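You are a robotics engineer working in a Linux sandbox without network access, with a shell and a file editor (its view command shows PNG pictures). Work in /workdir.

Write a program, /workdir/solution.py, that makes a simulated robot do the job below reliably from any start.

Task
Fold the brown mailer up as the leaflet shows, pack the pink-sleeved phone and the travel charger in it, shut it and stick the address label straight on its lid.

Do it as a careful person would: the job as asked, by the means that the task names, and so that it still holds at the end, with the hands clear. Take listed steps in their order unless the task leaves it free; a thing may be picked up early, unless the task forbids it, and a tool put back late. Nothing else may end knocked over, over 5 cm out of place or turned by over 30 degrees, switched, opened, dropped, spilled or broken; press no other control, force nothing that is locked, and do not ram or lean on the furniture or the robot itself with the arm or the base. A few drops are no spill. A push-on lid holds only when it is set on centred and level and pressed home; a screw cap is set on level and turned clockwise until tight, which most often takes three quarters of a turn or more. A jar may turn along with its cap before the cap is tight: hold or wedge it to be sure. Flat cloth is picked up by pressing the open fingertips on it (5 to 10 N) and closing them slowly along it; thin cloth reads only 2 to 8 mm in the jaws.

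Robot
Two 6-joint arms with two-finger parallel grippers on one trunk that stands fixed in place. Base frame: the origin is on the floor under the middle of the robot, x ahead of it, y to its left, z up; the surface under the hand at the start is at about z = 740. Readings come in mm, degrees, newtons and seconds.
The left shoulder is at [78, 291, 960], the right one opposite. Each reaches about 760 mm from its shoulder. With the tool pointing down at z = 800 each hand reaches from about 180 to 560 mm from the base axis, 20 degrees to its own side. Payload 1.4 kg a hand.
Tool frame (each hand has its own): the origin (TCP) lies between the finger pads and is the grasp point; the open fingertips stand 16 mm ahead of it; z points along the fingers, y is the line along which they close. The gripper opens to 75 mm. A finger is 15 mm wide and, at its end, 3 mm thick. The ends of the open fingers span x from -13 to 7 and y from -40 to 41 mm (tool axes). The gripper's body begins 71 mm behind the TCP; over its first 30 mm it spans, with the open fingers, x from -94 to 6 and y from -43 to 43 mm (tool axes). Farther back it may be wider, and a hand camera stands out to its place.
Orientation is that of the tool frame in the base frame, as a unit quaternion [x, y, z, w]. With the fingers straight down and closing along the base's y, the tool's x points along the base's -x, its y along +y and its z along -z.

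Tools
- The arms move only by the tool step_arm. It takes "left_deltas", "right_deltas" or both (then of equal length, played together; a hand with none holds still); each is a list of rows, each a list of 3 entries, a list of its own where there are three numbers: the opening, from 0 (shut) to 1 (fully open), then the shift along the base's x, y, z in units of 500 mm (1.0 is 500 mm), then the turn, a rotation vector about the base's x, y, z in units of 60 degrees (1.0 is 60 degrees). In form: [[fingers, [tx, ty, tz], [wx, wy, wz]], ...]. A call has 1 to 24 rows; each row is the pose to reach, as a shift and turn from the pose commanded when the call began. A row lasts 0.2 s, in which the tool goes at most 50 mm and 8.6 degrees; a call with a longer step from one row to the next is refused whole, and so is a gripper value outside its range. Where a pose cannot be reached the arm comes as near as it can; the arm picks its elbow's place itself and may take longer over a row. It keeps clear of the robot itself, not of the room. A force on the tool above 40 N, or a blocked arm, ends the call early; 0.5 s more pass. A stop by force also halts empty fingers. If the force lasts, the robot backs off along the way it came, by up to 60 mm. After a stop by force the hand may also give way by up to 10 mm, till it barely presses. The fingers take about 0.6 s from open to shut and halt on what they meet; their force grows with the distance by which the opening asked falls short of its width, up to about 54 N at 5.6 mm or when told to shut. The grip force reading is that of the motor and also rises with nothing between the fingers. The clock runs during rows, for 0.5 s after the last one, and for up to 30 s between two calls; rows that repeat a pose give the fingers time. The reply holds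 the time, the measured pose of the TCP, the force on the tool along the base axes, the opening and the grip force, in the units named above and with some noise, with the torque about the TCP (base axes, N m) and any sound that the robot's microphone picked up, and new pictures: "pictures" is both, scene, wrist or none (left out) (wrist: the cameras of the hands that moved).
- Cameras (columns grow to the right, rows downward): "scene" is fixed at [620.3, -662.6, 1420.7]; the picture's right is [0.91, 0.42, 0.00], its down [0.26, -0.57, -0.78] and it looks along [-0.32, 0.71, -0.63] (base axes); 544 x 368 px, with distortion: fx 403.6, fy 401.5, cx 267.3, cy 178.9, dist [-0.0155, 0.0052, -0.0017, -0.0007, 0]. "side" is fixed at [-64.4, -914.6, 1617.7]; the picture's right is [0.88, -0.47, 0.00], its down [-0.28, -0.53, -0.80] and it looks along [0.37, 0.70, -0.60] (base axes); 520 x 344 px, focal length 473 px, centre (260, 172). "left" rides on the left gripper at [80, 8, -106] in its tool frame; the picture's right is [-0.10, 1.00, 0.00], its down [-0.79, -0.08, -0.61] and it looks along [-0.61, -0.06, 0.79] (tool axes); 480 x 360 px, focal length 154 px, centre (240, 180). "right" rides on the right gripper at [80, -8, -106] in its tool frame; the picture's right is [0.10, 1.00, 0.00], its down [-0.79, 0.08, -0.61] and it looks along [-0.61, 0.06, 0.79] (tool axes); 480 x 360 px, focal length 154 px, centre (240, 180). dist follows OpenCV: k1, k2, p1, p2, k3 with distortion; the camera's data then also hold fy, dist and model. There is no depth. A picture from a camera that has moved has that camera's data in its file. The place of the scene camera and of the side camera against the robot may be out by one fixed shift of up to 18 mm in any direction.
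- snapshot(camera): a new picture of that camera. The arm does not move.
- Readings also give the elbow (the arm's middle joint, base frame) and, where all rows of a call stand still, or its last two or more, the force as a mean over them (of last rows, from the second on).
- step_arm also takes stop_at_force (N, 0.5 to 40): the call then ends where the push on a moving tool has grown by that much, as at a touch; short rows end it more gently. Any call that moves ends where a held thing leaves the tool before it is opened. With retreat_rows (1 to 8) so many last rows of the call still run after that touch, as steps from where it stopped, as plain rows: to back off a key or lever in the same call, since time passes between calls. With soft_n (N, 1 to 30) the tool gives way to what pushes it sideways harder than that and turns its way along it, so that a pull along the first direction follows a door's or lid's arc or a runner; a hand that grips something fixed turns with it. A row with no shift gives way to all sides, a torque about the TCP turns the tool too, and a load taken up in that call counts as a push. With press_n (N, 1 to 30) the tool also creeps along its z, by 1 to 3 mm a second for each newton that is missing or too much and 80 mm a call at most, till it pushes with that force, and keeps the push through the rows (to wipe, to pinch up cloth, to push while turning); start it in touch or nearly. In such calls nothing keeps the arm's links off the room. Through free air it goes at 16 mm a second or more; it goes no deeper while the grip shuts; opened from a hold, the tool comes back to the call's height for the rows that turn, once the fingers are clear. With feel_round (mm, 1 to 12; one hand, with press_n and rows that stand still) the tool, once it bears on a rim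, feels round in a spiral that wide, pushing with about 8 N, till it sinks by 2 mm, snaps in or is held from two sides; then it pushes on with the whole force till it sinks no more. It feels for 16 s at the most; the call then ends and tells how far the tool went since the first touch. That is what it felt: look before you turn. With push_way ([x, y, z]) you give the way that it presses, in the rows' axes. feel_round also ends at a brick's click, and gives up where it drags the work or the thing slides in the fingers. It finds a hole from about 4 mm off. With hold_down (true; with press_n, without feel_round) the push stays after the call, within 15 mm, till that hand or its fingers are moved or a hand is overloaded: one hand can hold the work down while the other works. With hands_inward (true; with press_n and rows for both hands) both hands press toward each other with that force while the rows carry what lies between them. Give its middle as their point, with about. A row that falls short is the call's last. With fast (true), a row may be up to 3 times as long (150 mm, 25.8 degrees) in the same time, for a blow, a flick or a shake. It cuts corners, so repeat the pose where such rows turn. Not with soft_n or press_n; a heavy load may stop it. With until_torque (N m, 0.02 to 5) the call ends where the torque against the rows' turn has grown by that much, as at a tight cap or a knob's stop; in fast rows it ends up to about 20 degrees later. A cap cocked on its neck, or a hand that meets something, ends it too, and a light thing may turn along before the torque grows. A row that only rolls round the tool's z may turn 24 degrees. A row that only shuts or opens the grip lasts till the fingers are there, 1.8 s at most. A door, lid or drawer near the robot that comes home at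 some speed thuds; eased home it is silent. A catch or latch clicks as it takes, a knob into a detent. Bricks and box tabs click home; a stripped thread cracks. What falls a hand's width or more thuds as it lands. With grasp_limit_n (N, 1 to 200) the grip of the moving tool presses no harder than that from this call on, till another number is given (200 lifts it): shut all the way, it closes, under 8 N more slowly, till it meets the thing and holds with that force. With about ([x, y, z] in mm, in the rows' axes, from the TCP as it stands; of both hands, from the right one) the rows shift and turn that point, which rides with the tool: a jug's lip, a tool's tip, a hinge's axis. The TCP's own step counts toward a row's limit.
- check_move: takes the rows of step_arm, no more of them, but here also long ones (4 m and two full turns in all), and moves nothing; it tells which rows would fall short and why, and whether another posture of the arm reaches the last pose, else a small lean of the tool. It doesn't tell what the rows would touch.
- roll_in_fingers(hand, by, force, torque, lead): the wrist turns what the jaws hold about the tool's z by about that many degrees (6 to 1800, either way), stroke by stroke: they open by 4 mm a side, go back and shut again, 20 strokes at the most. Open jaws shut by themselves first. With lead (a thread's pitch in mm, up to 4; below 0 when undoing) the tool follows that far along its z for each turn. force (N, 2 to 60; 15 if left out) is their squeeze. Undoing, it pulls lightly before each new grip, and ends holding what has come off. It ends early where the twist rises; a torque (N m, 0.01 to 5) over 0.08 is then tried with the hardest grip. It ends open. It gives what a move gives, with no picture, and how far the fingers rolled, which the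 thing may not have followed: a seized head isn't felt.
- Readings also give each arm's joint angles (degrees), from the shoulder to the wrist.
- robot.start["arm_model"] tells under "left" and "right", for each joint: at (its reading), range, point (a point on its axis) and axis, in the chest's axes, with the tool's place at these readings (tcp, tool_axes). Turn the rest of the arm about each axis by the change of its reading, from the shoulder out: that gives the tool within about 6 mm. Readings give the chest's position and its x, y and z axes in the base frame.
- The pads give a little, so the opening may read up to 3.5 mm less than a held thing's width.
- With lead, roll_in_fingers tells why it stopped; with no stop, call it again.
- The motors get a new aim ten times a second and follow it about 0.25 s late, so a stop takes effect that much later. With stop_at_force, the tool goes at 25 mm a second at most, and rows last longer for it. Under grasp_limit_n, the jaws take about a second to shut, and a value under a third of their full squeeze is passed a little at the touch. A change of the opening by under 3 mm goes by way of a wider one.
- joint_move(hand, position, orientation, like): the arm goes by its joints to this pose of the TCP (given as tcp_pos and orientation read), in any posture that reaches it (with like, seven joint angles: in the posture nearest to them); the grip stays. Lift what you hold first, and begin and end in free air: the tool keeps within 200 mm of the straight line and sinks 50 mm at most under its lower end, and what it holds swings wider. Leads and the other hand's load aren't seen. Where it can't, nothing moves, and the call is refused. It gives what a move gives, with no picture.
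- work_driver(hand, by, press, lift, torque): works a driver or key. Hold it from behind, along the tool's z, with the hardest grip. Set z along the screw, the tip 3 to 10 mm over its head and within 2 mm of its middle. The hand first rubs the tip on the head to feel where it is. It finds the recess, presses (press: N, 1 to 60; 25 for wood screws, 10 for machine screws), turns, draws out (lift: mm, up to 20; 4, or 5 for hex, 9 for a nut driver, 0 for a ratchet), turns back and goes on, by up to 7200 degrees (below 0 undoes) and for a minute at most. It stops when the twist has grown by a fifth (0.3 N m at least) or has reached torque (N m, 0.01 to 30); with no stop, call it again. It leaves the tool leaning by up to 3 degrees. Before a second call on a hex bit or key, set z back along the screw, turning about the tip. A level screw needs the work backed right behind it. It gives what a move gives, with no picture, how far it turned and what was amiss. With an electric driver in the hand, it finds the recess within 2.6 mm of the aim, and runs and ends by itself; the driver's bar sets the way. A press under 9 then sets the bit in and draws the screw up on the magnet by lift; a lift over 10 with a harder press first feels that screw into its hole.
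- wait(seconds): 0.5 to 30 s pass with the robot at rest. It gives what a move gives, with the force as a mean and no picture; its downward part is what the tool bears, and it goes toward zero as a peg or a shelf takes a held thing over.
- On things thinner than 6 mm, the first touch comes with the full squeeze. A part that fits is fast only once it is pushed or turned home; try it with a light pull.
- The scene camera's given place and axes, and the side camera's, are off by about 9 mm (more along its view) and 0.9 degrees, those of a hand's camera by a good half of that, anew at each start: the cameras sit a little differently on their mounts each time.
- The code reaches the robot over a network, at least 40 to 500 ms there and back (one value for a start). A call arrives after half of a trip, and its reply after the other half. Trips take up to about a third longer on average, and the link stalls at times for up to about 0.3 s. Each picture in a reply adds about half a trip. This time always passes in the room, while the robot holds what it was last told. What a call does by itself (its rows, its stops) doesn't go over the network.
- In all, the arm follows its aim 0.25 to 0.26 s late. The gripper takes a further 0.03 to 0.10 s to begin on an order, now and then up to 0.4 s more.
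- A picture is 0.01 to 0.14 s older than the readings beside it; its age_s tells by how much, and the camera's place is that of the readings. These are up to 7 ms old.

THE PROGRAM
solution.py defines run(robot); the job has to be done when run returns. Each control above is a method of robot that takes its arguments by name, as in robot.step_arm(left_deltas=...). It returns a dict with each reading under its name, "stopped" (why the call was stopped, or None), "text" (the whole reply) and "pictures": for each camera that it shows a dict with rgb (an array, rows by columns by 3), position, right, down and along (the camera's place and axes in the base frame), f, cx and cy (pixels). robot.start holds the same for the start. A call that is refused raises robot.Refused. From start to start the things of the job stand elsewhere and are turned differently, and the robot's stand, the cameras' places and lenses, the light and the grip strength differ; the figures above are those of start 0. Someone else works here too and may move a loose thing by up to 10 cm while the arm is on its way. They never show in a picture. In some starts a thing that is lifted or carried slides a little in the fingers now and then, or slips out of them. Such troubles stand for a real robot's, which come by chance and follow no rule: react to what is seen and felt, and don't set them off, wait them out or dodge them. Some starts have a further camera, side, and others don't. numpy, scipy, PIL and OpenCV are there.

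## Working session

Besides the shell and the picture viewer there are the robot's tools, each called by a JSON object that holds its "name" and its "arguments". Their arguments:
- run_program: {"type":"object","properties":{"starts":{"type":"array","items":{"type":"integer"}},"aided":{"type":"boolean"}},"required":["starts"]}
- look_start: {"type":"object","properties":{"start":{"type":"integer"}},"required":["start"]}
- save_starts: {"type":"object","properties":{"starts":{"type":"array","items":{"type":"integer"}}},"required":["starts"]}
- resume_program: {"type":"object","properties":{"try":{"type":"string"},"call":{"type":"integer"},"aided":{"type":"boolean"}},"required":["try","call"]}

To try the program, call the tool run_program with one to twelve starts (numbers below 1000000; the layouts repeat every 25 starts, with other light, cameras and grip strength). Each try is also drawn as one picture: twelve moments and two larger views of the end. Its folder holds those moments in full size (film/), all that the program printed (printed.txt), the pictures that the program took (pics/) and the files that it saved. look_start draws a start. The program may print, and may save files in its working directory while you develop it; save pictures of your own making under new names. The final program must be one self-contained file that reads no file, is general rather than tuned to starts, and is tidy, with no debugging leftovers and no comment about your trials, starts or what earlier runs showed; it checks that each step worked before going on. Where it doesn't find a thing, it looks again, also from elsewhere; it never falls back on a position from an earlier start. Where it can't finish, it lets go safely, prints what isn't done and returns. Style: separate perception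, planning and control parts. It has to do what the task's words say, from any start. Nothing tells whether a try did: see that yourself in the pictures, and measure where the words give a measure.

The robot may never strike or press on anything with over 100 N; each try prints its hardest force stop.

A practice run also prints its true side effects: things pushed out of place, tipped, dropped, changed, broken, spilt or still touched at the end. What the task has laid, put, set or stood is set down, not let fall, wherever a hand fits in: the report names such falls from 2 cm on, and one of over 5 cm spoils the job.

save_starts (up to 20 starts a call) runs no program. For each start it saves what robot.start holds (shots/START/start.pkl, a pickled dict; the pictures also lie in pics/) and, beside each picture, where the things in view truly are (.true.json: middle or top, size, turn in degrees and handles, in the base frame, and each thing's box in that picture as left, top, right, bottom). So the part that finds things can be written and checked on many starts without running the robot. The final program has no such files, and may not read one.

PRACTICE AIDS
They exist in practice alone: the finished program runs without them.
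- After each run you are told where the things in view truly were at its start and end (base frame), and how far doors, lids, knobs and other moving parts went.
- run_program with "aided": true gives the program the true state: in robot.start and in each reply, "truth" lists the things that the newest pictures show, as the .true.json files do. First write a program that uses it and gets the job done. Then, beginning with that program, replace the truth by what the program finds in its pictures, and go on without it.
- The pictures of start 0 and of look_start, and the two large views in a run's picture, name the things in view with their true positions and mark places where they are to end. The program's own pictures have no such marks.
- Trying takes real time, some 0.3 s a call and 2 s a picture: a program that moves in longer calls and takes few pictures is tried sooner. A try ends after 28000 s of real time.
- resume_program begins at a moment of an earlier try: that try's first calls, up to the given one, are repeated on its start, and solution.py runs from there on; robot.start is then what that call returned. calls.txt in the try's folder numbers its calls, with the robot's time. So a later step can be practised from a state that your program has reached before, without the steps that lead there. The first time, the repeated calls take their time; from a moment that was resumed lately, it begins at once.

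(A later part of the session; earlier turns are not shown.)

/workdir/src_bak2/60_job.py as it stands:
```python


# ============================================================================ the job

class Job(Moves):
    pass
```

```bash
cd /workdir && cat src/60_job.py
```

```text
# ============================================================================ the job

def angles(crease, *values):
    return [{crease: angle} for angle in values]


class Job(Moves):
    """The steps of the job. Each acts, looks whether it worked, and tries again if not."""

    def attempt(self, name, step):
        """Run a step; after trouble, leave the hands clear and say what went wrong."""
        try:
            step(self)
            return True
        except (Trouble, ValueError) as trouble:
            print(f"could not {name}: {trouble}")
            self.back_off()
            if self.table:
                with suppress(Trouble, ValueError):
                    self.inspect()
            return False

    @contextmanager
    def trying(self):
        """Guards a move that may be tried again: after trouble the hands are drawn clear."""
        try:
            yield
        except Trouble as trouble:
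            print(f"trying again: {trouble}")
            self.back_off()

    def achieve(self, station, act, choices, done, tries=5):
        """Bring the mailer to a station and act on it till the pictures show that it is done."""
        for _ in range(tries):
            if done(self.mailer.folds):
                break
            self.bring(station)
            with self.trying():
                act()
            self.inspect(*choices)
        if not done(self.mailer.folds):
            raise Trouble(f"the card did not stay folded in {tries} tries")

    def bring(self, station):
        """Slide the mailer to a station: in a cage while it is flat, later by its front wall."""
        goal = np.array(stations(self.table, self.feeder)[station], float)
        for attempt in range(10):
            place, flat = self.mailer.place, self.mailer.folds["front"] < 60
            leniency = 1 + 0.15 * attempt
            if np.linalg.norm(goal[:2] - place[:2]) < 10 * leniency and abs(wrap(goal[2] - place[2])) < 3.5 * leniency:
                return
            with self.trying():
                if flat:
                    self.slide(goal)
                else:
                    self.carry(-1 if goal[1] + place[1] > 150 else 1, goal)
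            self.inspect()
        raise Trouble("the mailer does not follow the hands")

    def slide(self, goal):
        """Move the flat blank toward a place, with as much room between hand and feeder as there is."""
        for margin, stretch in ((32, 0), (14, 0), (14, 25), (-1, 25), (-1, 60)):
            slide = Slide(self.table, self.feeder, self.mailer.place, goal, margin, stretch)
            cage, places = slide.first_stroke()
            print('   slide', margin, stretch, cage, len(places), len(slide.places), places[-1:]) #dev
            if len(places) > 1:
                self.make_room(slide)
                return self.shove(cage, places)
        raise Trouble("the hands reach no two opposite corners of the blank")

    def make_room(self, slide):
        """Put the phone and the charger aside if they lie where the blank is going to be."""
        places = stations(self.table, self.feeder)

        def needed(margin):
            return (slide.swept(margin) | footprint(Mailer(places["sides"]).outlines(), margin + 18)
                    | footprint(Mailer(places["back"]).outlines() + Mailer(places["ears"]).outlines(), margin + 4))

        for kind in (PHONE, CHARGER):
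            if np.any(needed(10) & (paint([self.things[kind].outline()]) > 0)):
                self.put_aside(kind, needed(24))

    def put_aside(self, kind, taken):
        other = self.things[CHARGER if kind is PHONE else PHONE]
        places = parking_places(self.table, taken | footprint([other.outline()], 16), self.things[kind])
        goals = [Thing(kind, np.add(place, (0, 0, end))) for place in places[:8] for end in (0, 180)]
        if not self.transfer(kind, goals, LEANS, 50):
            raise Trouble(f"the left hand does not reach the {kind.name}")

    def transfer(self, kind, goals, leans, height):
        """Move the phone or the charger to the first of these places that the left hand can take it to."""
        for _ in range(4):
            thing = self.things[kind]
            options = ((grasp, goal) for grasp in grasps(kind, leans) if self.can_grasp(thing, grasp)
                       for goal in goals if self.can_grasp(goal, grasp))
            grasp, goal = next(options, (None, None))
            if grasp is None:
                return False
            try:
                self.park(1)
                self.travel(-1, Stop(shift(0, 0, 70 + 2 * min(thing.foot, 10)) @ thing.pose @ grasp, OPEN))
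                if self.look_again(kind):
                    self.pick(self.things[kind], grasp)
                    self.bring_over(goal, grasp, height)
                    if goal.foot:
                        self.confirm_mailer("right")
                    self.set_down(goal, grasp, height)
                    self.things[kind] = goal
                    self.look_again(kind)
                    return True
            except Trouble as trouble:
                if isinstance(trouble, OutOfReach):
                    self.barred.append(self.rig["left"].goal)
                self.recover(kind, grasp)
                raise
        raise Trouble(f"the {kind.name} is never where it was seen")

    def can_grasp(self, thing, grasp):
        pose = thing.pose @ grasp
        barred = any(np.linalg.norm(difference(pose, other) * (1, 1, 0, 2, 2, 2)) < 16 for other in self.barred)
        return not barred and self.leeway(-1, [shift(0, 0, z) @ pose for z in (0, 70)]) > 5

    def look_again(self, kind):
        """Find a thing anew from where the hand for it is; tells whether it lies about where it was thought to."""
        view, thing = self.rig.look("right" if kind is LABEL else "left"), self.things[kind]
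        fit = Fit([view], thing, (8, 8, 6), reaches=(10, 6, 3, 3))
        print('   again', kind.name, fit.model.place - thing.place, fit.inliers, round(fit.share, 2), round(fit.found, 2)) #dev
        if fit.inliers > 40 and fit.share > (0.6 if self.packed(kind) else 0.8) and shows(view, fit.model):
            self.things[kind] = fit.model
            return True
        self.locate(kind, [view])
        return False

    def locate(self, kind, views=()):
        """Find a thing on the table, or else in the open mailer."""
        try:
            self.search(kind, views)
        except Trouble:
            if kind is LABEL or self.mailer.folds["outer", 1] < 80:
                raise
            self.inspect()
            self.travel(-1, self.at(-1, 0, 0, CARRY_HEIGHT, 90, 5, gap=OPEN))
            view = self.rig.look("left")
            fit = find_thing(view, kind, self.foot_in_mailer(kind))
            if not fit:
                raise
            self.things[kind] = fit.model

    def recover(self, kind, grasp):
        """After trouble with the phone or the charger: put it back if it is still held, and look for it."""
        if abs(self.rig["left"].gap - kind.size[1]) < 4:
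            with suppress(Trouble):
                self.bring_over(self.things[kind], grasp, CARRY_HEIGHT)
                self.set_down(self.things[kind], grasp, CARRY_HEIGHT)
        self.back_off()
        self.locate(kind)

    def fold_front(self):
        self.achieve("front", lambda: self.raise_front(1),
                     [angles("front", 0, 15, 26, 40, 55, 70, 85), angles(("front_ear", 1), -42, -28, -14, 0, 20, 35),
                      angles(("front_ear", -1), -42, -28, -14, 0)],
                     lambda folds: folds["front"] > 68)

    def fold_back(self):
        self.achieve("back", lambda: self.raise_back(1),
                     [angles("back", 0, 12, 24, 40, 52, 66, 76, 85), angles(("back_ear", 1), -28, -14, 0, 20, 35),
                      angles(("back_ear", -1), -28, -14, 0)],
                     lambda folds: folds["back"] > 74)

    def fold_ears(self):
        for wall, side in (("front", -1), ("front", 1), ("back", 1), ("back", -1)):
            ear = (wall + "_ear", side)
            self.achieve("ears", lambda: self.fold_ear(side, wall), [angles(ear, *range(-40, 96, 15))],
                         lambda folds: folds[ear] > 68)

    def fold_sides(self):
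        for side in (-1, 1):
            if side not in self.locked:
                self.fold_side(side)
                self.locked.add(side)

    def fold_side(self, side):
        """Roll a side wall over the ears; both of its tabs click as they go home."""
        def roll():
            self.rig.clicks = 0
            self.roll_side(side)
            self.lock_side(side)

        creases = [(name, side) for name in SIDE_CREASES]
        states = [dict(zip(creases, folds)) for folds in ((0, 0, 0), (20, 0, 0), (45, 0, 0), (50, 45, 10), (52, 48, 38),
                                                          (52, 46, 64), (15, 48, 64), (90, 90, 90))]
        self.achieve("sides", roll, [states], lambda folds: folds["outer", side] > 80)
        for along in (-8, -26, 0):
            self.press_home(side, along)
            if self.rig.clicks >= 2:
                break
        self.park(side)

    def packed(self, kind):
        """Whether a thing lies in the mailer and leaves room for the wings and the tuck flap."""
        corners = apply(inv(self.mailer.pose), self.things[kind].outline())
        return bool(np.all(np.abs(corners[:, :2]) < (WING_U - 5, HALF_V - 7)))

    def foot_in_mailer(self, kind):
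        return CARD + PHONE.size[2] * (kind is CHARGER and self.packed(PHONE))

    def pack(self):
        """Lay the phone in the middle of the mailer and the charger on it."""
        for kind in (PHONE, CHARGER):
            for _ in range(6):
                if self.packed(kind):
                    break
                self.bring("packing")
                place = (*apply(self.mailer.pose, (0, -1, 0))[:2], self.mailer.place[2])
                goals = [Thing(kind, np.add(place, (0, 0, end)), self.foot_in_mailer(kind)) for end in (0, 180)]
                with self.trying():
                    if not self.transfer(kind, goals, LEANS[:1], CARRY_HEIGHT):
                        self.put_aside(kind, footprint(self.mailer.outlines(), 40))
                self.inspect()
                print('   packed', kind.name, apply(inv(self.mailer.pose), self.things[kind].pose[:3, 3]), wrap(self.things[kind].place[2] - self.mailer.place[2], 180)) #dev
            if not self.packed(kind):
                raise Trouble(f"the {kind.name} does not lie in the mailer")

    def fold_wings(self):
        for side in (1, -1):
            self.achieve("lid", lambda: self.fold_wing(side), [angles(("wing", side), 0, 25, 50, 70, 92)],
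                         lambda folds: folds["wing", side] > 75)

    def shut(self):
        def close():
            self.crank_tuck(1)
            self.shut_lid(-1)

        states = [{"back": back, "lid": lid, "tuck": tuck} for back, lid, tuck in
                  ((85, 0, 0), (85, 0, 38), (88, 22, 50), (89, 35, 55), (90, 51, 47), (90, 70, 90), (90, 90, 90))]
        self.achieve("lid", close, [states], lambda folds: folds["lid"] > 82)

    def take_label(self):
        """Draw the label off the feeder. If it has left it at an earlier try, it still clings to the finger."""
        def reach(turns):
            return self.leeway(1, [label.pose @ label_stance(v, z, 50, *turns) for v, z in ((-58, 40), (-41, -9), (0, 85))])

        for _ in range(4):
            try:
                label = self.search(LABEL)
            except Trouble:
                if self.label_turns:
                    return
                raise
            turns = next((turns for turns in LABEL_TURNS if reach(turns) > 10), max(LABEL_TURNS, key=reach))
            print('   label turns', turns, reach(turns)) #dev
            for _ in range(3):
                if turns[1] < 0 and self.mailer.place[2] < -68:
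                    self.swing_box(np.array([404.0, 20, -62]))
                    self.inspect()
            self.travel(1, Stop(label.pose @ label_stance(-58, 40, 50, *turns), 50))
            if self.look_again(LABEL):
                self.label_turns = turns
                self.peel_label(self.things[LABEL], turns)
                if not shows(self.rig.look("right"), self.things[LABEL]):
                    return
        raise Trouble("the label does not come off the feeder")

    def label_on_lid(self):
        """The label's place in the mailer's frame (u, v and its turn), or None if it is not on the lid."""
        views = self.inspect()
        label = Thing(LABEL, (*apply(self.mailer.pose, (LABEL_U, 0, 0))[:2], self.mailer.place[2]), LID_TOP - 2)
        fit = Fit(views, label, (12, 12, 8), reaches=(12, 7, 4, 3))
        place = (*apply(inv(self.mailer.pose), fit.model.pose[:3, 3])[:2], wrap(fit.model.place[2] - self.mailer.place[2]))
        print('   label on lid', np.array(place), fit.inliers, fit.share) #dev
        return place if fit.inliers > 40 else None

    def place_label(self):
        for _ in range(2):
            with self.trying():
                self.take_label()
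                self.lay_label(self.label_turns[1:])
            if self.label_on_lid():
                return
        raise Trouble("the label is not on the lid")

    def press_label(self):
        place = self.label_on_lid()
        if place:
            self.wipe_label(*place[:2])
            place = self.label_on_lid()
        if not place or abs(place[2]) > 10:
            raise Trouble("the label does not sit straight on the lid")

    STEPS = [("find the things", Bench.survey), ("fold up the front wall", fold_front), ("fold up the back wall", fold_back),
             ("fold in the ears", fold_ears), ("fold the side walls", fold_sides), ("pack the phone and the charger", pack),
             ("fold the lid's wings", fold_wings), ("shut the lid", shut), ("lay the label on the lid", place_label),
             ("press the label down", press_label)]


def run(robot):
    job = Job(robot)
    for number, (name, step) in enumerate(Job.STEPS):
        if not any(job.attempt(name, step) for _ in range(2)):
            print("Not done: " + "; ".join(name for name, _ in Job.STEPS[number:]) + ".")
            return
    print("The mailer is folded, packed, shut and labelled.")
```

```bash
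cd /workdir && sed -n 1,330p src/55_moves.py
```

```text
# ============================================================================ the moves

class Moves(Bench):
    """The single moves by which the hands work on the things."""

    def hold(self, side, u, v, force, turns, z=CARD):
        """Press the mailer down with the shut fingers."""
        self.travel(side, self.at(side, u, v, max(90, z + 30), *turns, gap=0), self.at(side, u, v, z + 7, *turns, step=BRISK),
                    self.at(side, u, v, z, *turns, step=SLOW, push=(0, 0, -force)))

    def lift_off(self, side, height=90.0):
        hand = self.rig[SIDE_HAND[side]]
        here = hand.pose
        self.rig.move({hand.name: [Stop(here, None, BRISK), Stop(shift(0, 0, height) @ here, None, BRISK)]})

    def shove(self, cage, places):
        """Lead the flat blank through these places between the shut fingertips of both hands."""
        seats, level = dict(zip(SIDE_HAND, cage)), dict.fromkeys(SIDE_HAND, 0.0)
        places = [places[0]] + [p for a, b in zip(places, places[1:])
                                for p in np.linspace(a, b, int(np.linalg.norm((b - a) * (1, 1, 3.2)) / 8) + 2)[1:]]

        def stop(side, place, out=0.0, rise=0.0, step=SLOW, push=(0, 0, 0)):
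            return Stop(shift(0, 0, level[side] + rise) @ seat_pose(side, place, seats[side], out), 0, step, push)

        def caging(side, place, before):
            tip, last, other = (seat_pose(s, p, seats[s])[:3, 3] for s, p in ((side, place), (side, before), (-side, place)))
            way = unit(tip - last)
            return stop(side, place, step=30, push=1.5 * unit(other - tip) + (1.2 + 0.6 * max(0, way[0])) * way - (0, 0, 2))

        def both(stops):
            self.rig.move({name: stops(side) for side, name in SIDE_HAND.items()})

        for side in seats:
            self.travel(side, stop(side, places[0], 12, 60, FAST), stop(side, places[0], 12, 7, BRISK))
        self.rig.settle(*HANDS)
        both(lambda side: stop(side, places[0], 12, 0, 3, (0, 0, -2)))
        tell(self, 'down', *HANDS)
        level.update({side: np.clip(self.rig[name].place[2] - TABLE_Z, -4, 0) for side, name in SIDE_HAND.items()})
        both(lambda side: caging(side, places[0], places[0])._replace(step=3))
        tell(self, 'caged', *HANDS)
        both(lambda side: [caging(side, place, before) for before, place in zip(places, places[1:])])
        self.mailer.place = np.array([*places[-1][:2], wrap(places[-1][2])])
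        tell(self, 'slid', *HANDS)
        for _ in range(2):
            lagging = [hand for hand in self.rig.hands.values() if hand.lag > 7]
            if lagging:
                self.rig.move({hand.name: Stop(hand.goal, 0, SLOW, hand.push + (hand.force - hand.push) * (0.4, 0.4, 0))
                               for hand in lagging})
                tell(self, 'more', *HANDS)
        both(lambda side: [stop(side, places[-1], 6), stop(side, places[-1], 8, 50, BRISK)])

    def scoop(self, side, edge, angle, push, lift, turns, finger):
        """Lift a flat flap by pressing a finger's pad against its edge; it stays part of the way up."""
        hand = self.rig[SIDE_HAND[side]]

        def stop(fold, out, rise=0.0, **more):
            return self.at(side, *edge.point(fold, out, -rise), *turns(fold), gap=2 * abs(finger), finger=finger, **more)

        def bearing(fold, share, step):
            return stop(fold, -0.5, -0.5, step=step, push=edge.force(fold, push, lift * share))

        self.travel(side, stop(0, 7, 50), stop(0, 7, 6, step=BRISK))
        self.rig.settle(hand.name)
        self.rig.move({hand.name: stop(0, 7, -0.5, step=3, push=(0, 0, -3))})
        self.rig.move({hand.name: [stop(0, -0.5, -0.5, step=2.5, push=edge.force(0, 3, -2.5)),
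                                   stop(0, -0.5, -0.5, step=4, push=edge.force(0, push, -2.5))]})
        tell(self, 'edge', hand.name)
        self.rig.move({hand.name: [bearing(a, min(1, a / 8), 4) for a in np.linspace(1, angle, 24)]})
        tell(self, 'lifted', hand.name)
        self.slips = self.slips + 1 if hand.lag > 15 else 0
        if self.slips:
            self.lift_off(side, 30)
            raise Trouble("the finger did not stay on the flap's edge")
        rest = rest_angle(angle)
        self.rig.move({hand.name: [bearing(a, (a - rest) / (angle - rest), BRISK) for a in sweep(angle, rest)]
                       + [stop(rest, 0, step=BRISK), stop(rest, 15, step=BRISK)]})

    def crank(self, side, wall, angle):
        """Take a raised ear between the fingers and turn its wall up by it."""
        name, sense = SIDE_HAND[side], 1 if wall == "back" else -1
        ear, lean = (wall + "_ear", 1), 40
        x, first = (-20, -14) if wall == "back" else (30, 14)
        rim, grip = Swing(ear, x, 52, ear), Swing(ear, x, 38, wall, {ear: 90 - lean})
        axis, v = np.array([sind(lean), 0, cosd(lean)]), grip.point(0)[1]

        def stop(point, gap, fold=0, step=SLOW, push=(0, 0, 0)):
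            turns = turns_of(rx(sense * fold) @ ry(lean) @ rx(first))
            return self.at(side, *point, *turns, gap=gap, finger=max(gap, CARD) / 2, step=step, push=push)

        self.rig.move({name: [stop((158, v, 30), 24, step=FAST), stop((155, v, 6), 24, step=BRISK), stop((139, v, 6), 24)]
                       + [stop(rim.point(a) - depth * axis, 24, push=rim.force(a, 0.5, lift))
                          for a, depth, lift in ((22, 11, 0.5), (35, 12, 1.2), (48, 14, 1.2))]})
        tell(self, 'in', name)
        self.rig.move({name: [stop(grip.point(0), 0)] * 2})
        tell(self, 'pinch', name)
        self.rig.move({name: [stop(grip.point(a), 0, a, 8) for a in sweep(0, angle, 6)]})
        tell(self, 'crank', name)
        rest = rest_angle(angle)
        self.rig.move({name: [stop(grip.point(a), 0, a, BRISK) for a in sweep(angle, rest)]
                       + [stop(grip.point(rest), 24, rest, 3), stop(grip.point(rest, 25, 12), 24, rest, 10)]})

    def flatten(self, side, wall, fold):
        """Press back down the ear by which a wall was raised."""
        ear, sense = (wall + "_ear", 1), 1 if wall == "back" else -1
        spot = Swing(ear, -sense * 14, 42, ear, {wall: fold})

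        def stop(fold, above, push=0.0, step=BRISK):
            return self.at(side, *spot.point(fold, 0, -CARD - above), 0, 10, 15, gap=0, step=step, push=(0, 0, -push))

        self.rig.move({SIDE_HAND[side]: [stop(30, 25, step=FAST), stop(26, 0), stop(12, 0, 1.5, SLOW), stop(-3, 0, 3, SLOW),
                                         stop(-3, 0, 3), stop(10, 10), stop(10, 50, step=FAST)]})

    def push_round(self, side, contact, start, end, force, limit, inward=0.0):
        """Push a raised flap on round its crease with the shut fingers, then let it spring back.

        contact(angle) gives the edge that the fingers reach past, by how much, and the hand's turns.
        The force follows what the flap needs, up to the limit. Returns the angle reached.
        """
        hand = self.rig[SIDE_HAND[side]]

        def stop(fold, push=0.0, step=10):
            edge, depth, turns = contact(fold)
            frame, point = edge.frame(fold), edge.behind(fold, turns, depth)
            way, axis = frame[:3, 2], -stance(1, 0, 0, 0, *turns)[:3, 2]
            grip = -inward * max(0, way @ axis) * unit(axis - way * (way @ axis))
            return self.at(side, *point, *turns, gap=0, step=step, push=push * (way + grip))

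        grid = np.arange(start - 10, 186.0)
        track = np.array([stop(a).pose[:3, 3] for a in grid])
        aim = reached = start
        for _ in range(20):
            last, aim = aim, min(end, max(aim, reached + (18 if reached < 100 else 12)))
            self.rig.move({hand.name: [stop(a, force * min(1, (a - start) / (8 + 0.8 * start)))
                                       for a in sweep(last, aim, 7)[1 if aim > last else 0:]]})
            gaps = np.linalg.norm(track - hand.place, axis=1)
            reached = grid[gaps.argmin()]
            lag = (hand.goal[:3, 3] - hand.place) @ unit(stop(aim, 1).push)
            tell(self, 'round %.0f/%.0f ff %.1f lag %.0f' % (reached, aim, force, lag), hand.name)
            if gaps.min() > 22 or lag < -22:
                raise Trouble("the finger left its way round the crease")
            if reached >= end - 3 or (force >= limit and (aim - reached > 6 or aim == last)):
                break
            force = min(limit, force * (1 + np.clip((aim - reached) / 40, -0.2, 0.4 if reached > 130 else 0.2)))
        rest = rest_angle(reached)
        self.rig.move({hand.name: [stop(a, force * max(0, (a - rest) / (reached - rest)) ** 2, BRISK)
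                                   for a in sweep(reached, rest - 8)]})
        return reached

    def tip_up(self, side, wall, angle, rest):
        """Start the flat front or back wall on its way by one of its ears."""
        ear = (wall + "_ear", 1)
        edge = Swing(ear, 24 if wall == "front" else -24, 52, ear)
        if self.mailer.folds[ear[0], side] < 12:
            self.scoop(side, edge, 36, 7, 1.3, lambda a: (0, 5, 8), 22)
        self.crank(side, wall, angle)
        self.flatten(side, wall, rest)
        self.mailer.folds.update({wall: rest, (ear[0], side): 0})

    def raise_front(self, side):
        """Fold the front wall so far over that it springs back upright, while the other hand holds the base."""
        name, folds = SIDE_HAND[side], self.mailer.folds
        edge, turns = Swing("front", -48, WALL, "front"), (90, 35, -25)

        def behind(fold, depth, clear=0.0, step=8, push=0.0):
            return self.at(side, *edge.behind(fold, turns, depth, clear), *turns, gap=0, step=step, push=(0, push, 0))

        self.hold(-side, 70, 25, 25, (90, 35, -5))
        if folds["front"] < 9:
            self.tip_up(side, "front", 42, 15)
        self.travel(side, self.at(side, 48, -135, 60, *turns, gap=0))
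        if folds["front"] < 22:
            u, v, z = edge.behind(13, turns, 10)
            self.rig.move({name: [self.at(side, u, v - 10, z, *turns, step=BRISK), behind(13, 10, 0, SLOW, 2)]})
            self.push_round(side, lambda a: (edge, 10, turns), 13, 52, 4.3, 5, 1.5)
            folds["front"] = 24
        start = folds["front"] - 2
        self.rig.move({name: [behind(start, 10, 8), behind(start, 18, 6), behind(start, 18)]})
        self.push_round(side, lambda a: (edge, np.interp(a, (70, 110), (18, 8)), turns), start, 161, 5, 16, 1.0)
        folds.update({"front": 86, ("front_ear", -1): -30, ("front_ear", 1): -30})
        self.lift_off(side)
        self.park(side)
        self.lift_off(-side)

    def raise_back(self, side):
        """Fold the back wall, first by the edge of a wing and then by its own, till it springs back upright."""
        name, folds = SIDE_HAND[side], self.mailer.folds
        wing, wall, wall_turns = Swing(("wing", 1), -78, 48, "back"), Swing("back", 78, 49, "back"), (0, -12, 55)

        def by_wall(fold):
            return wall, 0, [np.interp(fold, (112, 138), ends) for ends in zip(wall_turns, (8, -25, 32))]

        def by_wing(fold):
            return wing, 14, (0, 10, np.interp(fold, (14, 35), (47, 55)))

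        def under_wing(fold, depth, step, roll=None):
            turns = by_wing(fold)[2]
            return self.at(side, *wing.behind(fold, turns, depth, 4), *turns[:2], roll or turns[2], gap=0, step=step)

        holding = False
        if folds["back"] < 30:
            self.hold(-side, 50, 10, 25, (90, 35, 0))
            holding = True
        if folds["back"] < 12:
            self.tip_up(side, "back", 60, 24)
        if folds["back"] < 55:
            first = max(14, folds["back"] - 10)
            self.travel(side, under_wing(first, -18, FAST, 41), under_wing(first, 14, 10))
        if holding:
            self.push_round(side, by_wing, 14, 80, 2.2, 3)
            folds["back"] = 40
            self.lift_off(-side)
        self.hold(-side, 150, 20, 28, (0, 10, 25))
        if folds["back"] < 55:
            self.push_round(side, by_wing, folds["back"] - 6, 130, 1.8, 3)
            self.rig.move({name: under_wing(55, -10, BRISK)})
            folds["back"] = 66
        u, v, z = wall.behind(55, wall_turns, 0)
        self.travel(side, self.at(side, 124, v + 15, z + 25, *wall_turns, gap=0, step=BRISK),
                    self.at(side, u, v, z, *wall_turns, step=10))
        self.push_round(side, by_wall, 60, 158, 4.5, 19)
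        self.rig.move({name: self.at(side, 150, 95, 90, *wall_turns, step=BRISK)})
        folds.update({"back": 85, ("back_ear", -1): -15, ("back_ear", 1): -15})
        self.park(side)
        self.lift_off(-side)

    def carry(self, side, place):
        """Take the raised front wall between the fingers and slide the mailer to a new place."""
        hand, grip = self.rig[SIDE_HAND[side]], Swing("front", -45, WALL - 12, "front")

        def stop(fold, gap, step):
            return self.at(side, *grip.point(fold, 0, -CARD / 2), 90, 15, 0, gap=gap, step=step)

        fold = self.mailer.folds["front"]
        self.park(-side, y=side * max(side * place[1], side * self.mailer.place[1]))
        self.travel(side, raised(stop(fold, 30, FAST), 45), stop(fold, 30, BRISK))
        self.rig.move({hand.name: [stop(88, 0, SLOW)] * 2})
        tell(self, 'pinch', hand.name)
        start, stops = self.mailer.place.copy(), []
        for share in np.linspace(0, 1, 6)[1:]:
            self.mailer.place[:] = start + share * (np.array(place) - start)
            stops.append(stop(88, 0, 10))
        self.rig.move({hand.name: stops})
        tell(self, 'carried', hand.name)
        lag = (hand.goal[:3, 3] - hand.place) * (1, 1, 0)
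        if np.linalg.norm(lag) > 4:
            self.rig.move({hand.name: Stop(shift(*lag) @ hand.goal, 0, SLOW)})
        self.let_go(side, 30, 50)

    def fold_ear(self, side, wall, angle=168):
        """Push an ear round with the shut fingers, so far that it springs back to a right angle."""
        ear, folds = (wall + "_ear", 1), {wall: 89}
        start = self.mailer.folds[ear[0], side]
        edge, depth = (Swing(ear, 46, 39, ear, folds), 20) if wall == "front" else (Swing(ear, -42, 42, ear, folds), 18)

        def stop(fold, push=0.0, step=10, depth=depth, clear=0.0):
            turns = ((90, np.interp(fold, (60, 120), (25, 33)), 0) if wall == "front"
                     else (-30, 45, np.interp(fold, (60, 120), (48, 25))))
            return self.at(side, *edge.behind(fold, turns, depth, clear), *turns, gap=0, step=step,
                           push=edge.force(fold, 0, push))

        name = SIDE_HAND[side]
        self.clamp(-side, wall)
        first = max(start - 14, -48 if wall == "front" else -36)
        self.travel(side, stop(first, 0, FAST, -50, 3), stop(first, 0, BRISK, clear=3))
        tell(self, 'behind', name)
        self.rig.move({name: [stop(a, 1.4) for a in sweep(start, angle)]})
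        tell(self, 'ear', name)
        rest = rest_angle(angle)
        self.rig.move({name: [stop(a, 0, BRISK) for a in sweep(angle, rest - 10, 15)] + [raised(stop(rest - 10, 0, FAST), 45)]})
        self.mailer.folds[ear[0], side] = rest
        self.park(side)
        self.let_go(-side, 34 if wall == "front" else 60)

    def clamp(self, side, wall, force=8.0):
        """Hold the front wall, or the back wall with the lid above it, upright and press the mailer down."""
        name = SIDE_HAND[side]
        grip, lean, gap = ((Swing("front", -72, WALL - 11, wall), 38, 34) if wall == "front"
                           else (Swing("tuck", 68, TUCK - 14, wall), 52, OPEN))

        def stop(fold, rise, gap, step, push=0.0):
            return raised(self.at(side, *grip.point(fold, 0, -CARD / 2), 90, lean, 0, gap=gap, step=step,
                                  push=(0, 0, -push)), rise)

        fold = self.mailer.folds[wall]
        self.travel(side, backed(stop(fold, 10, gap, FAST), 40), stop(fold, 0, gap, BRISK))
        self.rig.move({name: [stop(89, 0, 12, SLOW)] + [stop(89, 0, 0, SLOW)] * 2})
        self.rig.move({name: stop(89, 0, 0, SLOW, force)})
        tell(self, 'clamped', name)

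    def let_go(self, side, gap=50, rise=0.0):
        hand = self.rig[SIDE_HAND[side]]
        here = Stop(hand.pose, None, BRISK)
        self.rig.move({hand.name: [here] + [here._replace(gap=gap)] * 3 + [raised(here, rise) if rise else backed(here, 40)]})

    def roll_side(self, side):
        """Raise a side flap and roll its inner panel over the ears, till the wall stands between the fingers."""
        name, pitch, roll, x = SIDE_HAND[side], 28, 30, 25
        folds = [self.mailer.folds[crease, side] for crease in SIDE_CREASES]
        edge, turns = Swing(("inner", 1), x, INNER + 2.5, ("outer", 1)), (0, pitch, roll)

        def under(fold, push=0.0, step=10, depth=None, clear=0.0):
            gap, depth = np.interp(fold, (25, 80), (0, OPEN)), depth or np.interp(fold, (20, 80), (20, 24))
            return self.at(side, *edge.behind(fold, turns, depth, clear), *turns, gap=gap, finger=-gap / 2, step=step,
                           push=edge.force(fold, push * np.interp(fold, (20, 70), (0.8, 0)), push))

        def over(total, push, inward=0.0):
            spot = inner_spot(x, np.interp(total, (90, 120), (38, 45)), side_folds(total))
            leans = np.interp(total, (90, 185), (pitch, 24)), np.interp(total, (140, 185), (roll, roll + 3))
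            return self.at(side, *spot.point(90, 0, 1), 0, *leans, gap=OPEN, finger=-OPEN / 2 - 1.5, step=8,
                           push=spot.force(90, 0, push) - (inward, 0, 0))

        def behind_outer(fold, push=0.0, step=8, clear=0.0):
            crest, gap = Swing(("outer", 1), x, WALL, ("outer", 1)), np.interp(fold, (55, 90), (OPEN, 52))
            return self.at(side, *crest.behind(fold, turns, 18, clear - FINGER), *turns, gap=gap, finger=gap / 2, step=step,
                           push=crest.force(fold, 0, push))

        def astride(folds, inward, down):
            total, tip = sum(folds), inner_spot(x, 45, folds).point(folds[0])
            lean = np.interp(total, (185, 225, 255), (roll + 3, 0, -3))
            gap = min(OPEN, span_to_wall(tip, folds[0], lean) + np.interp(total, (185, 225), (8, 0)))
            return self.at(side, *tip, 0, np.interp(total, (185, 215), (24, 18)), lean, gap=gap, finger=-gap / 2, step=6,
                           push=(-inward, 0, -down))

        self.hold(-side, 48, -22, 25 if folds[0] < 35 else 15, (90, 27, -3))
        if folds[2] > 20:
            first = max(25, folds[0] - 6)
            self.travel(side, backed(behind_outer(first, 0, FAST, 4), 45), behind_outer(first, 0, BRISK, 4))
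            self.rig.move({name: [behind_outer(a, np.interp(a, (50, 90), (1.2, 2.6))) for a in sweep(first + 6, 90)]})
```

```bash
cd /workdir && sed -n 330,603p src/55_moves.py
```

```text
            self.rig.move({name: [behind_outer(a, np.interp(a, (50, 90), (1.2, 2.6))) for a in sweep(first + 6, 90)]})
            tell(self, 'again', name)
            if self.rig[name].lag > 14:
                raise Trouble("the side wall does not come up")
            self.rig.move({name: astride((90, *folds[1:]), 1.6, 0.8)})
            tell(self, 'astride', name)
        else:
            rim = Swing(("inner", 1), 3, INNER, ("outer", 1))
            if folds[0] < 10:
                self.scoop(side, rim, 46, 4.4 + min(self.slips, 2), 1.3, lambda a: (0, 12 + a / 4, 8), 22)
            rest = rest_angle(40)
            self.travel(side, raised(under(rest - 3, 0, FAST, -5, 12), 15), under(rest - 3, 0, BRISK, clear=8), under(rest - 3))
            self.rig.move({name: [under(a, 1.3 * min(1, (a - rest) / 12)) for a in sweep(rest, 84, 8)]})
            tell(self, 'up', name)
            self.rig.move({name: [over(t, 1.5, 0.2) for t in (95, 110, 125)]})
            tell(self, 'over', name)
            self.rig.move({name: [over(t, 1.6, 0.4) for t in (140, 155, 170, 185)]})
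            tell(self, 'level', name)
        holder = self.rig[SIDE_HAND[-side]]
        self.rig.move({holder.name: Stop(holder.goal, None, BRISK, (0, 0, -5))})
        totals = [total for total in (195, 205, 215, 225, 235, 245, 252) if total > 90 + sum(folds[1:])]
        self.rig.move({name: [astride(side_folds(t), 0.5, np.interp(t, (195, 225, 252), (1.8, 1.2, 0))) for t in totals]})
        tell(self, 'near', name)
        if self.rig[name].lag > 22 or self.rig[name].gap > 42:
            raise Trouble("the side wall does not stand between the fingers")

    def lock_side(self, side):
        """Squeeze the rolled side wall, then stroke down it with a light grip, which draws its tabs into their slots."""
        name = SIDE_HAND[side]
        hand = self.rig[name]

        def pinch(gap, z=24, load=0.0, step=8):
            return self.at(side, EAR_U, -18, z, 0, 19, -1, gap=gap, step=step, push=(0, 0, -load))

        def grip_lightly(gaps):
            for gap in gaps:
                for opening in (17, gap):
                    self.rig.move({name: [pinch(opening)] * 3})
                tell(self, 'light', name)
                print('   grip', gap, hand.gap, hand.grip) #dev
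                if hand.grip < 17 and hand.gap < 10:
                    return

        self.rig.move({name: [pinch(14)] + [pinch(4)] * 2})
        tell(self, 'squeezed', name)
        for gaps in 2 * [(8.0, 8.0, 8.4, 8.8), (7.6, 8.0, 8.4, 8.8), (7.2, 7.6, 8.0, 8.4)]:
            grip_lightly(gaps)
            if hand.grip < 30:
                self.rig.move({name: [pinch(None, 5, 16, 6)] * 2})
                tell(self, 'eased', name)
                print('   grip', hand.gap, hand.grip) #dev
                self.rig.move({name: [pinch(None, 5, 0, 20)] + [pinch(14, 5)] * 2})
                tell(self, 'open', name)
            if self.rig.clicks >= 2:
                break
        self.let_go(side, 26, 70)
        self.mailer.folds.update({(crease, side): 90 for crease in SIDE_CREASES})
        self.park(side)
        self.lift_off(-side)

    def press_home(self, side, along):
        """Press on the top of a side wall, so that its tabs go all the way into their slots."""
        hand = self.rig[SIDE_HAND[side]]

        def stop(above, force=0.0, step=SLOW):
            return self.at(side, HALF_U - 2, along, WALL + CARD + above, 90, 5, -5, gap=0, step=step, push=(0, 0, -force))

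        self.travel(side, stop(35, 0, FAST), stop(9, 0, BRISK))
        self.rig.settle(hand.name)
        self.rig.move({hand.name: stop(0, 5, 4)})
        tell(self, 'p5', hand.name)
        if hand.place[2] > hand.goal[2, 3] - 4:
            self.rig.move({hand.name: [stop(0, 18, 10)] * 2})
            tell(self, 'p18', hand.name)
        self.rig.move({hand.name: [stop(0, 0, BRISK), stop(45, 0, BRISK)]})

    def fold_wing(self, side, angle=168):
        """Push a wing round with the shut fingers, so far that it springs back to a right angle."""
        name, wing = SIDE_HAND[side], ("wing", 1)
        spot = Swing(wing, -66, 38, wing, {"back": 89})

        def stop(fold, push=0.0, step=10, out=0.0, clear=0.0):
            heading = np.interp(fold, (0, 50, 165), (92, 88, 20))
            flank = FINGER * abs(cosd(fold + heading - 90))
            return self.at(side, *spot.point(fold, out, flank + clear), heading, 60, 0, gap=0, step=step,
                           push=spot.force(fold, 0, push))

        self.clamp(-side, "back", 5)
        self.travel(side, stop(0, 0, FAST, 40, 12), stop(0, 0, BRISK, 0, 12), stop(0, 0, BRISK))
        tell(self, 'behind', name)
        for lo, hi in ((0, 40), (40, 90), (90, 140), (140, angle)):
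            self.rig.move({name: [stop(a, 2.8 * min(1, a / 10)) for a in sweep(lo, hi)]})
            tell(self, 'wing%d' % hi, name)
        rest = rest_angle(angle)
        self.rig.move({name: [stop(a, 2.8 * max(0, (a - rest) / (angle - rest)), BRISK) for a in sweep(angle, rest - 10, 15)]
                       + [stop(rest - 10, 0, FAST, 0, 35)]})
        self.mailer.folds["wing", side] = rest
        self.park(side)
        self.let_go(-side, 60)

    def crank_tuck(self, side, angle=78):
        """Take the tuck flap between the fingers and turn it forward."""
        name = SIDE_HAND[side]
        self.clamp(side, "back", 5)

        def stop(fold):
            grip = Swing("tuck", 68, TUCK - 14, "tuck", {"back": np.interp(fold, (0, 20), (89, 86))})
            turns = turns_of(rx(fold - np.interp(fold, (0, 20), (0, 3))) @ rz(90) @ rx(52))
            return self.at(side, *grip.point(fold, 0, -CARD / 2), *turns, gap=0, step=10, push=(0, 0, -1))

        self.rig.move({name: [stop(a) for a in sweep(0, angle)]})
        tell(self, 'tuck', name)
        self.mailer.folds.update(back=86, lid=0, tuck=angle)

    def shut_lid(self, side):
        """Take the tuck flap over from the other hand, lead it inside the front wall and press the lid shut.

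        This side's fingertip bears on the flap; the other hand joins in on the lid.
        """
        name, other = SIDE_HAND[side], SIDE_HAND[-side]
        first = self.mailer.folds["tuck"]

        def back(lid):
            return np.interp(lid, (0, 16), (86, 90))

        def on_tuck(lid, tuck, share, lid_share=None, clear=0.0, step=8):
            spot = Swing("tuck", 18, TUCK_SPOT, "tuck", {"back": back(lid), "lid": lid})
            slope = back(lid) + lid + tuck - 180
            lean = np.interp(slope, (-14, 75), (5, 55))
            turns = turns_of(rx(lean) @ rz(90) @ rx(np.interp(lean, (0, 55), (20, 10))))
            force = tuck_force(tuck, lid_share or 0, share) * (0, lid_share is not None, 1)
            return self.at(side, *spot.point(tuck, 0, clear + 1), *turns, gap=0, step=step, push=spot.frame(tuck)[:3, :3] @ force)

        def on_lid(lid, push, clear=0.0, step=8):
            spot = Swing("lid", 4, 38, "lid", {"back": back(lid)})
            return self.at(-side, *spot.point(lid, 0, 2.5 + clear), 90, 22, 0, gap=0, step=step, push=spot.force(lid, 0, push))

        self.travel(side, on_tuck(0, first, 0, clear=28, step=FAST), on_tuck(0, first, 0, clear=5, step=BRISK))
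        self.rig.settle(name)
        self.rig.move({name: on_tuck(0, first, 0.65, 0.35, step=SLOW)})
        tell(self, 'on', name)
        self.let_go(-side, 28)
        self.rig.move({name: [on_tuck(lid, tuck, 1, 1)
                              for lid, tuck in ((3, 84), (7, 90), (16, 96), (26, 98), (36, 99), (44, 100))]})
        tell(self, 'half', name)
        self.mailer.folds.update(back=90, lid=44, tuck=100)
        self.travel(-side, on_lid(44, 0, 35, FAST), on_lid(44, 0, 5, BRISK), on_lid(44, 2.5, 0, SLOW))
        tell(self, 'both', name, other)
        self.rig.move({name: [on_tuck(46, 108, 1), on_tuck(48, 115, 1)], other: [on_lid(46, 4.5), on_lid(48, 6)]})
        tell(self, 'bent', name, other)
        for lids in ((52, 56), (60, 63), (66, 68)):
            self.rig.move({name: [on_tuck(lid, 113, 0.8) for lid in lids], other: [on_lid(lid, 5.5) for lid in lids]})
            tell(self, 'in%d' % lids[1], name, other)
        self.rig.move({name: [on_tuck(68, 100, 0), backed(on_tuck(68, 100, 0, step=BRISK), 35)]})
        tell(self, 'off', name, other, pic=name)
        self.rig.move({other: [on_lid(lid, 8) for lid in sweep(68, 88)]})
        tell(self, 'down', other)
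        self.rig.move({other: [on_lid(92, 14)] * 2})
        tell(self, 'home', other)
        self.rig.move({other: [on_lid(90, 0, 0, BRISK), on_lid(90, 0, 40, BRISK)]})
        self.mailer.folds.update(lid=90, tuck=90)

    def pick(self, thing, grasp):
        """Take the phone or the charger with the left hand and lift it a little."""
        hand = self.rig["left"]

        def stop(rise, gap=None, step=BRISK):
            return Stop(shift(0, 0, rise) @ thing.pose @ grasp, gap, step)

        self.rig.move({hand.name: stop(24, OPEN)})
        self.rig.settle(hand.name)
        self.rig.move({hand.name: [stop(0, None, SLOW)] + [stop(0, 0)] * 3})
        tell(self, 'grip', 'left')
        self.rig.move({hand.name: stop(30)}, carrying=True)
        if abs(hand.gap - thing.kind.size[1]) > 6:
            raise Trouble(f"the {thing.kind.name} is not in the fingers")

    def bring_over(self, thing, grasp, height):
        """Carry the held thing, with the fingertips at this height, to above its place."""
        hand = self.rig["left"]
        above = Stop(shift(0, 0, height - thing.foot - grasp[2, 3]) @ thing.pose @ grasp, None, 25)
        rise = max(0, TABLE_Z + height - hand.goal[2, 3])
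        self.rig.move({hand.name: raised(Stop(hand.goal, None, BRISK), rise)}, carrying=True)
        self.travel(-1, above, load=cover(thing.kind, grasp))
        self.rig.settle(hand.name)

    def set_down(self, thing, grasp, height):
        """Lower the held thing onto its place, let go and go back up to this height."""
        hand = self.rig["left"]

        def stop(rise, step, force=0.0):
            return Stop(shift(0, 0, rise) @ thing.pose @ grasp, None, step, (0, 0, -force))

        self.rig.move({hand.name: stop(10, 8)}, carrying=True)
        tell(self, 'low', 'left')
        self.rig.move({hand.name: stop(0, 3, 2)}, carrying=True)
        tell(self, 'set', 'left')
        here = Stop(hand.pose, None, SLOW)
        self.rig.move({hand.name: [here] + [here._replace(gap=thing.kind.size[1] + 6)] * 3
                       + [raised(here, 25), raised(here._replace(step=BRISK), max(50, height - thing.foot))]})

    def peel_label(self, label, turns):
        """Tip the label's free end up with the lower finger, pinch it and draw the label off the feeder.

        The jaws shut at once and in line with the label's bend, so as not to pry it loose before they hold it.
        """
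        def stop(v, z, gap, step=2):
            return Stop(label.pose @ label_stance(v, z, gap, *turns), gap, step)

        ajar = 20.0
        beside = apply(shift(0, LABEL_BEND, 0) @ rx(turns[0]), (0, -ajar / 2, 10))[1:]
        self.rig.move({"right": stop(-47, -15, OPEN, BRISK)})
        self.rig.settle("right")
        self.rig.move({"right": [stop(-34, -16, OPEN, 3), stop(-32, -8, OPEN), stop(-29.5, -1, OPEN), stop(*beside, OPEN)]})
        tell(self, 'up', 'right')
        self.rig.move({"right": stop(*beside, ajar, 2.5)})
        tell(self, 'near', 'right')
        for gaps in ((0, 0), (4, 0, 0), (4, 0, 0)):
            self.rig.move({"right": [stop(*beside, ajar)._replace(gap=gap) for gap in gaps]})
            if self.rig["right"].grip > 15:
                break
        tell(self, 'shut', 'right')
        self.rig.move({"right": [stop(-18, 25, 0, 4), stop(-12, 50, 0, 4), stop(0, 85, 0, SLOW)]})

    def lay_label(self, turns, u=LABEL_U, v=0.0):
        """Let the label's far end touch the lid, roll the rest down, pin it with the other hand and slide out."""
        lean, free = 52, 62

        def stop(along, z, gap=0, step=3):
            return Stop(self.mailer.pose @ shift(u, v, LID_TOP) @ label_stance(along, z, gap, lean, *turns), gap, step)

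        def pin(z, step, force=0.0):
            return self.at(-1, -LABEL_U, 26, LID_TOP + z, 90, 25, 0, gap=0, step=step, push=(0, 0, -force))

        self.travel(1, stop(-10, 74, 0, 20), stop(40 - free * sind(lean), free * cosd(lean) + 6, 0, SLOW))
        self.rig.settle("right")
        self.rig.move({"right": [stop(40 - free * cosd(a), free * sind(a)) for a in (38, 30, 22, 14, 9)] + [stop(-20, 6)]})
        tell(self, 'laid', 'right')
        self.travel(-1, pin(30, FAST), pin(5, BRISK), pin(0, SLOW, 5))
        self.rig.move({"right": [stop(-20, 6, gap, SLOW) for gap in (5, 10, 16, 22)]})
        self.rig.move({"right": [stop(-48, 6, 22), stop(-70, 30, 22, 10)]})
        self.park(1)
        self.lift_off(-1, 25)

    def wipe_label(self, u, v):
        """Stroke the label down with the shut fingers, lane by lane, while the other hand holds the mailer."""
        def stop(lane, along, rise=0.0, force=0.0, drag=0.0, step=8):
            return self.at(1, u + lane, v + along, LID_TOP + rise, 0, 20, 15, gap=0, step=step, push=(0, -drag, -force))

        self.hold(-1, 74, 0, 12, (0, 10, 22), LID_TOP)
        self.travel(1, stop(0, 34, 30, step=FAST))
        for lane in (0, -24, 20):
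            self.rig.move({"right": [stop(lane, 34, 8), stop(lane, 34, -1, 3.5, step=4),
                                     stop(lane, 24, -1, 3.5, 2), stop(lane, -34, -1, 3.5, 2)]})
            tell(self, 'wiped', 'right')
            self.rig.move({"right": [stop(lane, -34), stop(lane, -34, 10)]})
        self.park(1)
        self.lift_off(-1, 40)

    def swing_box(self, place):
        """Turn the shut mailer to the left between two fingertips, one at its front and one at its back."""
        start = self.mailer.place.copy()

        def stop(side, share, clear=0.0, z=40.0, step=SLOW, force=0.0):
            frame = on_table(*(start + share * (place - start)))
            return Stop(frame @ stance(side, 80, -side * (HALF_V + 7 + clear), z, 90, 14), 0, step, frame[:3, 1] * side * force)

        for side in SIDE_HAND:
            self.travel(side, stop(side, 0, 12, 100, FAST), stop(side, 0, 12, step=BRISK))
        self.rig.move({name: [stop(side, 0)] + [stop(side, share, step=8, force=1.8) for share in np.linspace(0.1, 1, 10)]
                       for side, name in SIDE_HAND.items()})
        tell(self, 'swung', *HANDS)
        self.rig.move({name: [stop(side, 1, 12), stop(side, 1, 12, 100, BRISK)] for side, name in SIDE_HAND.items()})
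        self.mailer.place = place
```

```bash
cd /workdir && cat src/50_bench.py
```

```text
# ============================================================================ the bench

class Bench:
    """What is known about the things, how to find them, and how to get a hand about among them."""

    def __init__(self, robot):
        self.rig = Rig(robot)
        self.mailer = Mailer((400, 0, FACING_ROBOT))
        self.things = {}
        self.barred = []        # fingertip poses below which the left hand turned out not to reach
        self.slips = 0          # how often in a row a finger has come off a flap's edge
        self.locked = set()     # sides whose walls are pressed home
        self.label_turns = None     # those of the hand that last pinched the label
        self.table = self.feeder = self.scene_pose = None

    def at(self, side, *where, gap=None, step=FAST, push=(0, 0, 0), **turns):
        """A stop for the hand on this side, given in the mailer's frame (see stance)."""
        pose = self.mailer.pose
        force = pose[:3, :3] @ (side * push[0], push[1], push[2])
        return Stop(pose @ stance(side, *where, **turns), gap, step, force)

    def furniture(self):
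        """The robot's stand and the room's wall along the table's left edge."""
        return [ROBOT_STAND] + ([block(shift(500, self.table.left + 205, 0), 2000, 400, 2000)] if self.table else [])

    def router(self, side, gap, load):
        hand, other = self.rig[SIDE_HAND[side]], self.rig[SIDE_HAND[-side]]
        slabs = [Slab(frame, PANELS[name].outline, CARD) for name, frame in self.mailer.frames().items()] + self.furniture()
        if self.feeder is not None:
            slabs.append(block(self.feeder @ shift(0, -12, 0), FEEDER_SIZE[0], FEEDER_SIZE[1] + 24, FEEDER_SIZE[2]))
        return Router(hand, other, slabs, max(hand.gap, gap or 0), rz(FACING_ROBOT)[:3, :3] * (side, 1, 1), load)

    def travel(self, side, stop, *then, load=None):
        """Bring a hand to a stop through free air, round whatever is in the way, and on through further stops."""
        if self.rig[SIDE_HAND[side]].astray:
            self.rig.anchor(SIDE_HAND[side])
        router = self.router(side, stop.gap, load)
        way = [stop._replace(pose=pose) for pose in router.route(stop.pose)]
        if router.lack > 3: print('   tight route', side, round(router.lack)) #dev
        self.rig.move({SIDE_HAND[side]: way + list(then)}, carrying=load is not None)

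    def leeway(self, side, poses):
        """Degrees that the joints have to spare in these fingertip poses; less if furniture is near."""
        hand = self.rig[SIDE_HAND[side]]
        q, least = hand.plan, np.inf
        for pose in poses:
            q, miss = hand.arm.reach(pose, q)
            if miss > 1:
                return -np.inf
            centres, radii = balls(hand.arm, q, OPEN)
            room = min(np.min(slab.distance(centres) - radii) for slab in self.furniture())
            least = min(least, np.abs(q - hand.arm.limits).min(), room + 8)
        return least

    def park(self, *sides, y=None):
        """Bring hands to where they see the mailer and are out of its way, as it lies or once it lies at y."""
        y = np.clip(self.mailer.place[1] if y is None else y, -60, 170)
        for side in sides:
            pose = on_table(400, y, FACING_ROBOT) @ stance(side, 210, -40, 150, 10, 5, 10)
            hand = self.rig[SIDE_HAND[side]]
            if hand.astray or np.abs(difference(pose, hand.goal)).max() > 20:
                self.travel(side, Stop(pose))

    def back_off(self):
        """After trouble: let go of the card and draw both hands back, up and apart.

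        Fingers that press on the base go straight up, so as not to bend the walls round them.
        """
        def let_go(side, here):
            return [here] + [here._replace(gap=None if inside[side] else max(self.rig[SIDE_HAND[side]].gap, 26))] * 2

        def withdraw(side, here):
            return raised(here, 70) if inside[side] else backed(here, 30)

        def part(side, here):
            return here._replace(pose=shift(0, -25 * side, 50) @ here.pose)

        def on_base(hand):
            return hand.gap < 1.2 and np.all(np.abs(apply(inv(self.mailer.pose), hand.place)) < (85, 45, 20))

        inside = {side: on_base(self.rig[name]) for side, name in SIDE_HAND.items()}
        for stage in (let_go, withdraw, part):
            for side, name in SIDE_HAND.items():
                with suppress(Trouble):
                    self.rig.move({name: stage(side, Stop(self.rig[name].pose, None, BRISK))})
        for name in HANDS:
            self.rig.anchor(name)

    def lookouts(self, side):
        """Views of one hand's half of the table from one place after another."""
        for x, out, pitch in LOOKOUTS:
            self.travel(side, Stop(on_table(x, 0, FACING_ROBOT) @ stance(side, out, 0, 240, 0, pitch), OPEN))
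            yield self.rig.look(SIDE_HAND[side])

    def search(self, kind, views=()):
        """Find the phone, the charger or the label in these views, or else from the lookouts."""
        side = 1 if kind is LABEL else -1
        for view in chain(views, self.lookouts(side), self.lookouts(-side)):
            fit = find_thing(view, kind)
            if fit:
                self.things[kind] = fit.model
                print('   found', kind.name, fit.model.place, fit.inliers, round(fit.score, 2)) #dev
                return fit.model
        raise Trouble(f"the {kind.name} is nowhere to be seen")

    def search_mailer(self):
        """Find the mailer wherever it lies: with the fixed camera, or else from the lookouts."""
        scene = self.rig.look("scene")
        if self.scene_pose is not None:
            scene.pose, scene.slack = self.scene_pose, scene.slack / 10
        for view in chain([scene], self.lookouts(-1), self.lookouts(1)):
            fit = find_mailer(view, self.mailer)
            if fit:
                self.mailer = fit.model
                print('   found mailer', view.name, fit.model.place, fit.inliers) #dev
                return
        raise Trouble("the mailer is nowhere to be seen")

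    def inspect(self, *choices):
        """Look at the mailer from both sides: where it lies, and which of each list of folds it shows."""
        for _ in range(3):
            self.park(-1, 1)
            views = [self.rig.look(name) for name in HANDS]
            fit = read_mailer(views, self.mailer, choices)
            tell_fit(self, fit) #dev
            if fit.inliers > 90 and fit.share > 0.7:
                self.mailer = fit.model
                return views
            self.search_mailer()
        raise Trouble("the mailer does not look as it should")

    def confirm_mailer(self, name):
        """Make sure with one hand's camera that the mailer still lies where it was seen."""
        fit = Fit([self.rig.look(name)], self.mailer, (12, 12, 5))
        print('   confirm', fit.model.place - self.mailer.place, fit.inliers, round(fit.share, 2)) #dev
        if fit.inliers < 40 or np.abs(fit.model.place - self.mailer.place).max() > 9:
            raise Trouble("the mailer is no longer where it was")

    def note_feeder(self, label):
        self.feeder = on_table(*label.place) @ shift(0, FEEDER_BEHIND, 0)

    def survey(self):
        """Find the things, learn each arm's errors from its views of the flat blank, and map the table."""
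        x, out, pitch = LOOKOUTS[0]
        self.rig.move({name: Stop(on_table(x, 0, FACING_ROBOT) @ stance(side, out, 0, 240, 0, pitch), OPEN)
                       for side, name in SIDE_HAND.items()})
        for _ in range(3):
            self.search_mailer()
            views = self.calibrate(1) + self.calibrate(-1)
            self.centre_on_arms(views)
            high = [next(self.lookouts(side)) for side in SIDE_HAND]
            fits = [Fit([view], self.mailer, (10, 10, 3)) for view in high]
            print('   check', [(f.model.place - self.mailer.place, f.inliers) for f in fits]) #dev
            if all(fit.inliers > 80 and np.abs(fit.model.place - self.mailer.place).max() < 5 for fit in fits):
                break
        else:
            raise Trouble("the arms' views of the blank do not agree")
        self.note_feeder(self.search(LABEL, high[1:]))
        goods = [self.search(kind, high[:1]) for kind in (PHONE, CHARGER)]
        scene = self.rig.look("scene")
        if align(scene, self.mailer) is not None:
            self.scene_pose = scene.pose
            views.append(scene)
        self.table = Table(views + high, self.mailer, goods)

    def calibrate(self, side):
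        """Learn one arm's errors from its views of the flat blank; returns those views."""
        hand, sightings = self.rig[SIDE_HAND[side]], []

        def sight(view):
            covariance = align(view, self.mailer) if view.name == hand.name else None
            if covariance is not None:
                sightings.append((view.q, view.read, view, covariance))
            return view

        overviews = map(sight, self.lookouts(side))
        if self.feeder is None:
            self.note_feeder(self.search(LABEL, overviews))
        else:
            next(overviews)
        middle = on_table(400, np.clip(work_line(self.feeder), -40, 50), FACING_ROBOT)
        for where in CALIBRATION_STANCES:
            self.travel(side, Stop(middle @ stance(side, *where), OPEN))
            sight(self.rig.look(hand.name))
        views = [view for _, _, view, _ in sightings]
        if len(views) >= 5:
            hand.arm.calibrate(sightings, find_fingertips(views))
            hand.goal = hand.arm.tip(hand.plan)
            print('   misses', hand.arm.misses, hand.arm.errors) #dev
        self.travel(side, Stop(on_table(340, 0, FACING_ROBOT) @ stance(side, 210, 0, 240, 0, 14)))
        return views

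    def centre_on_arms(self, views):
        """Shift all that is known so that the arms, not the fixed camera, stand where they are said to."""
        offset = np.mean([hand.arm.errors[6:8] for hand in self.rig.hands.values()], axis=0)
        back = shift(*-offset, 0)
        self.mailer.place[:2] -= offset
        self.feeder = back @ self.feeder
        for hand in self.rig.hands.values():
            hand.arm.set_errors(hand.arm.errors - np.r_[np.zeros(6), offset, np.zeros(10)])
            hand.goal = back @ hand.goal
        for view in views:
            view.pose = back @ view.pose
```

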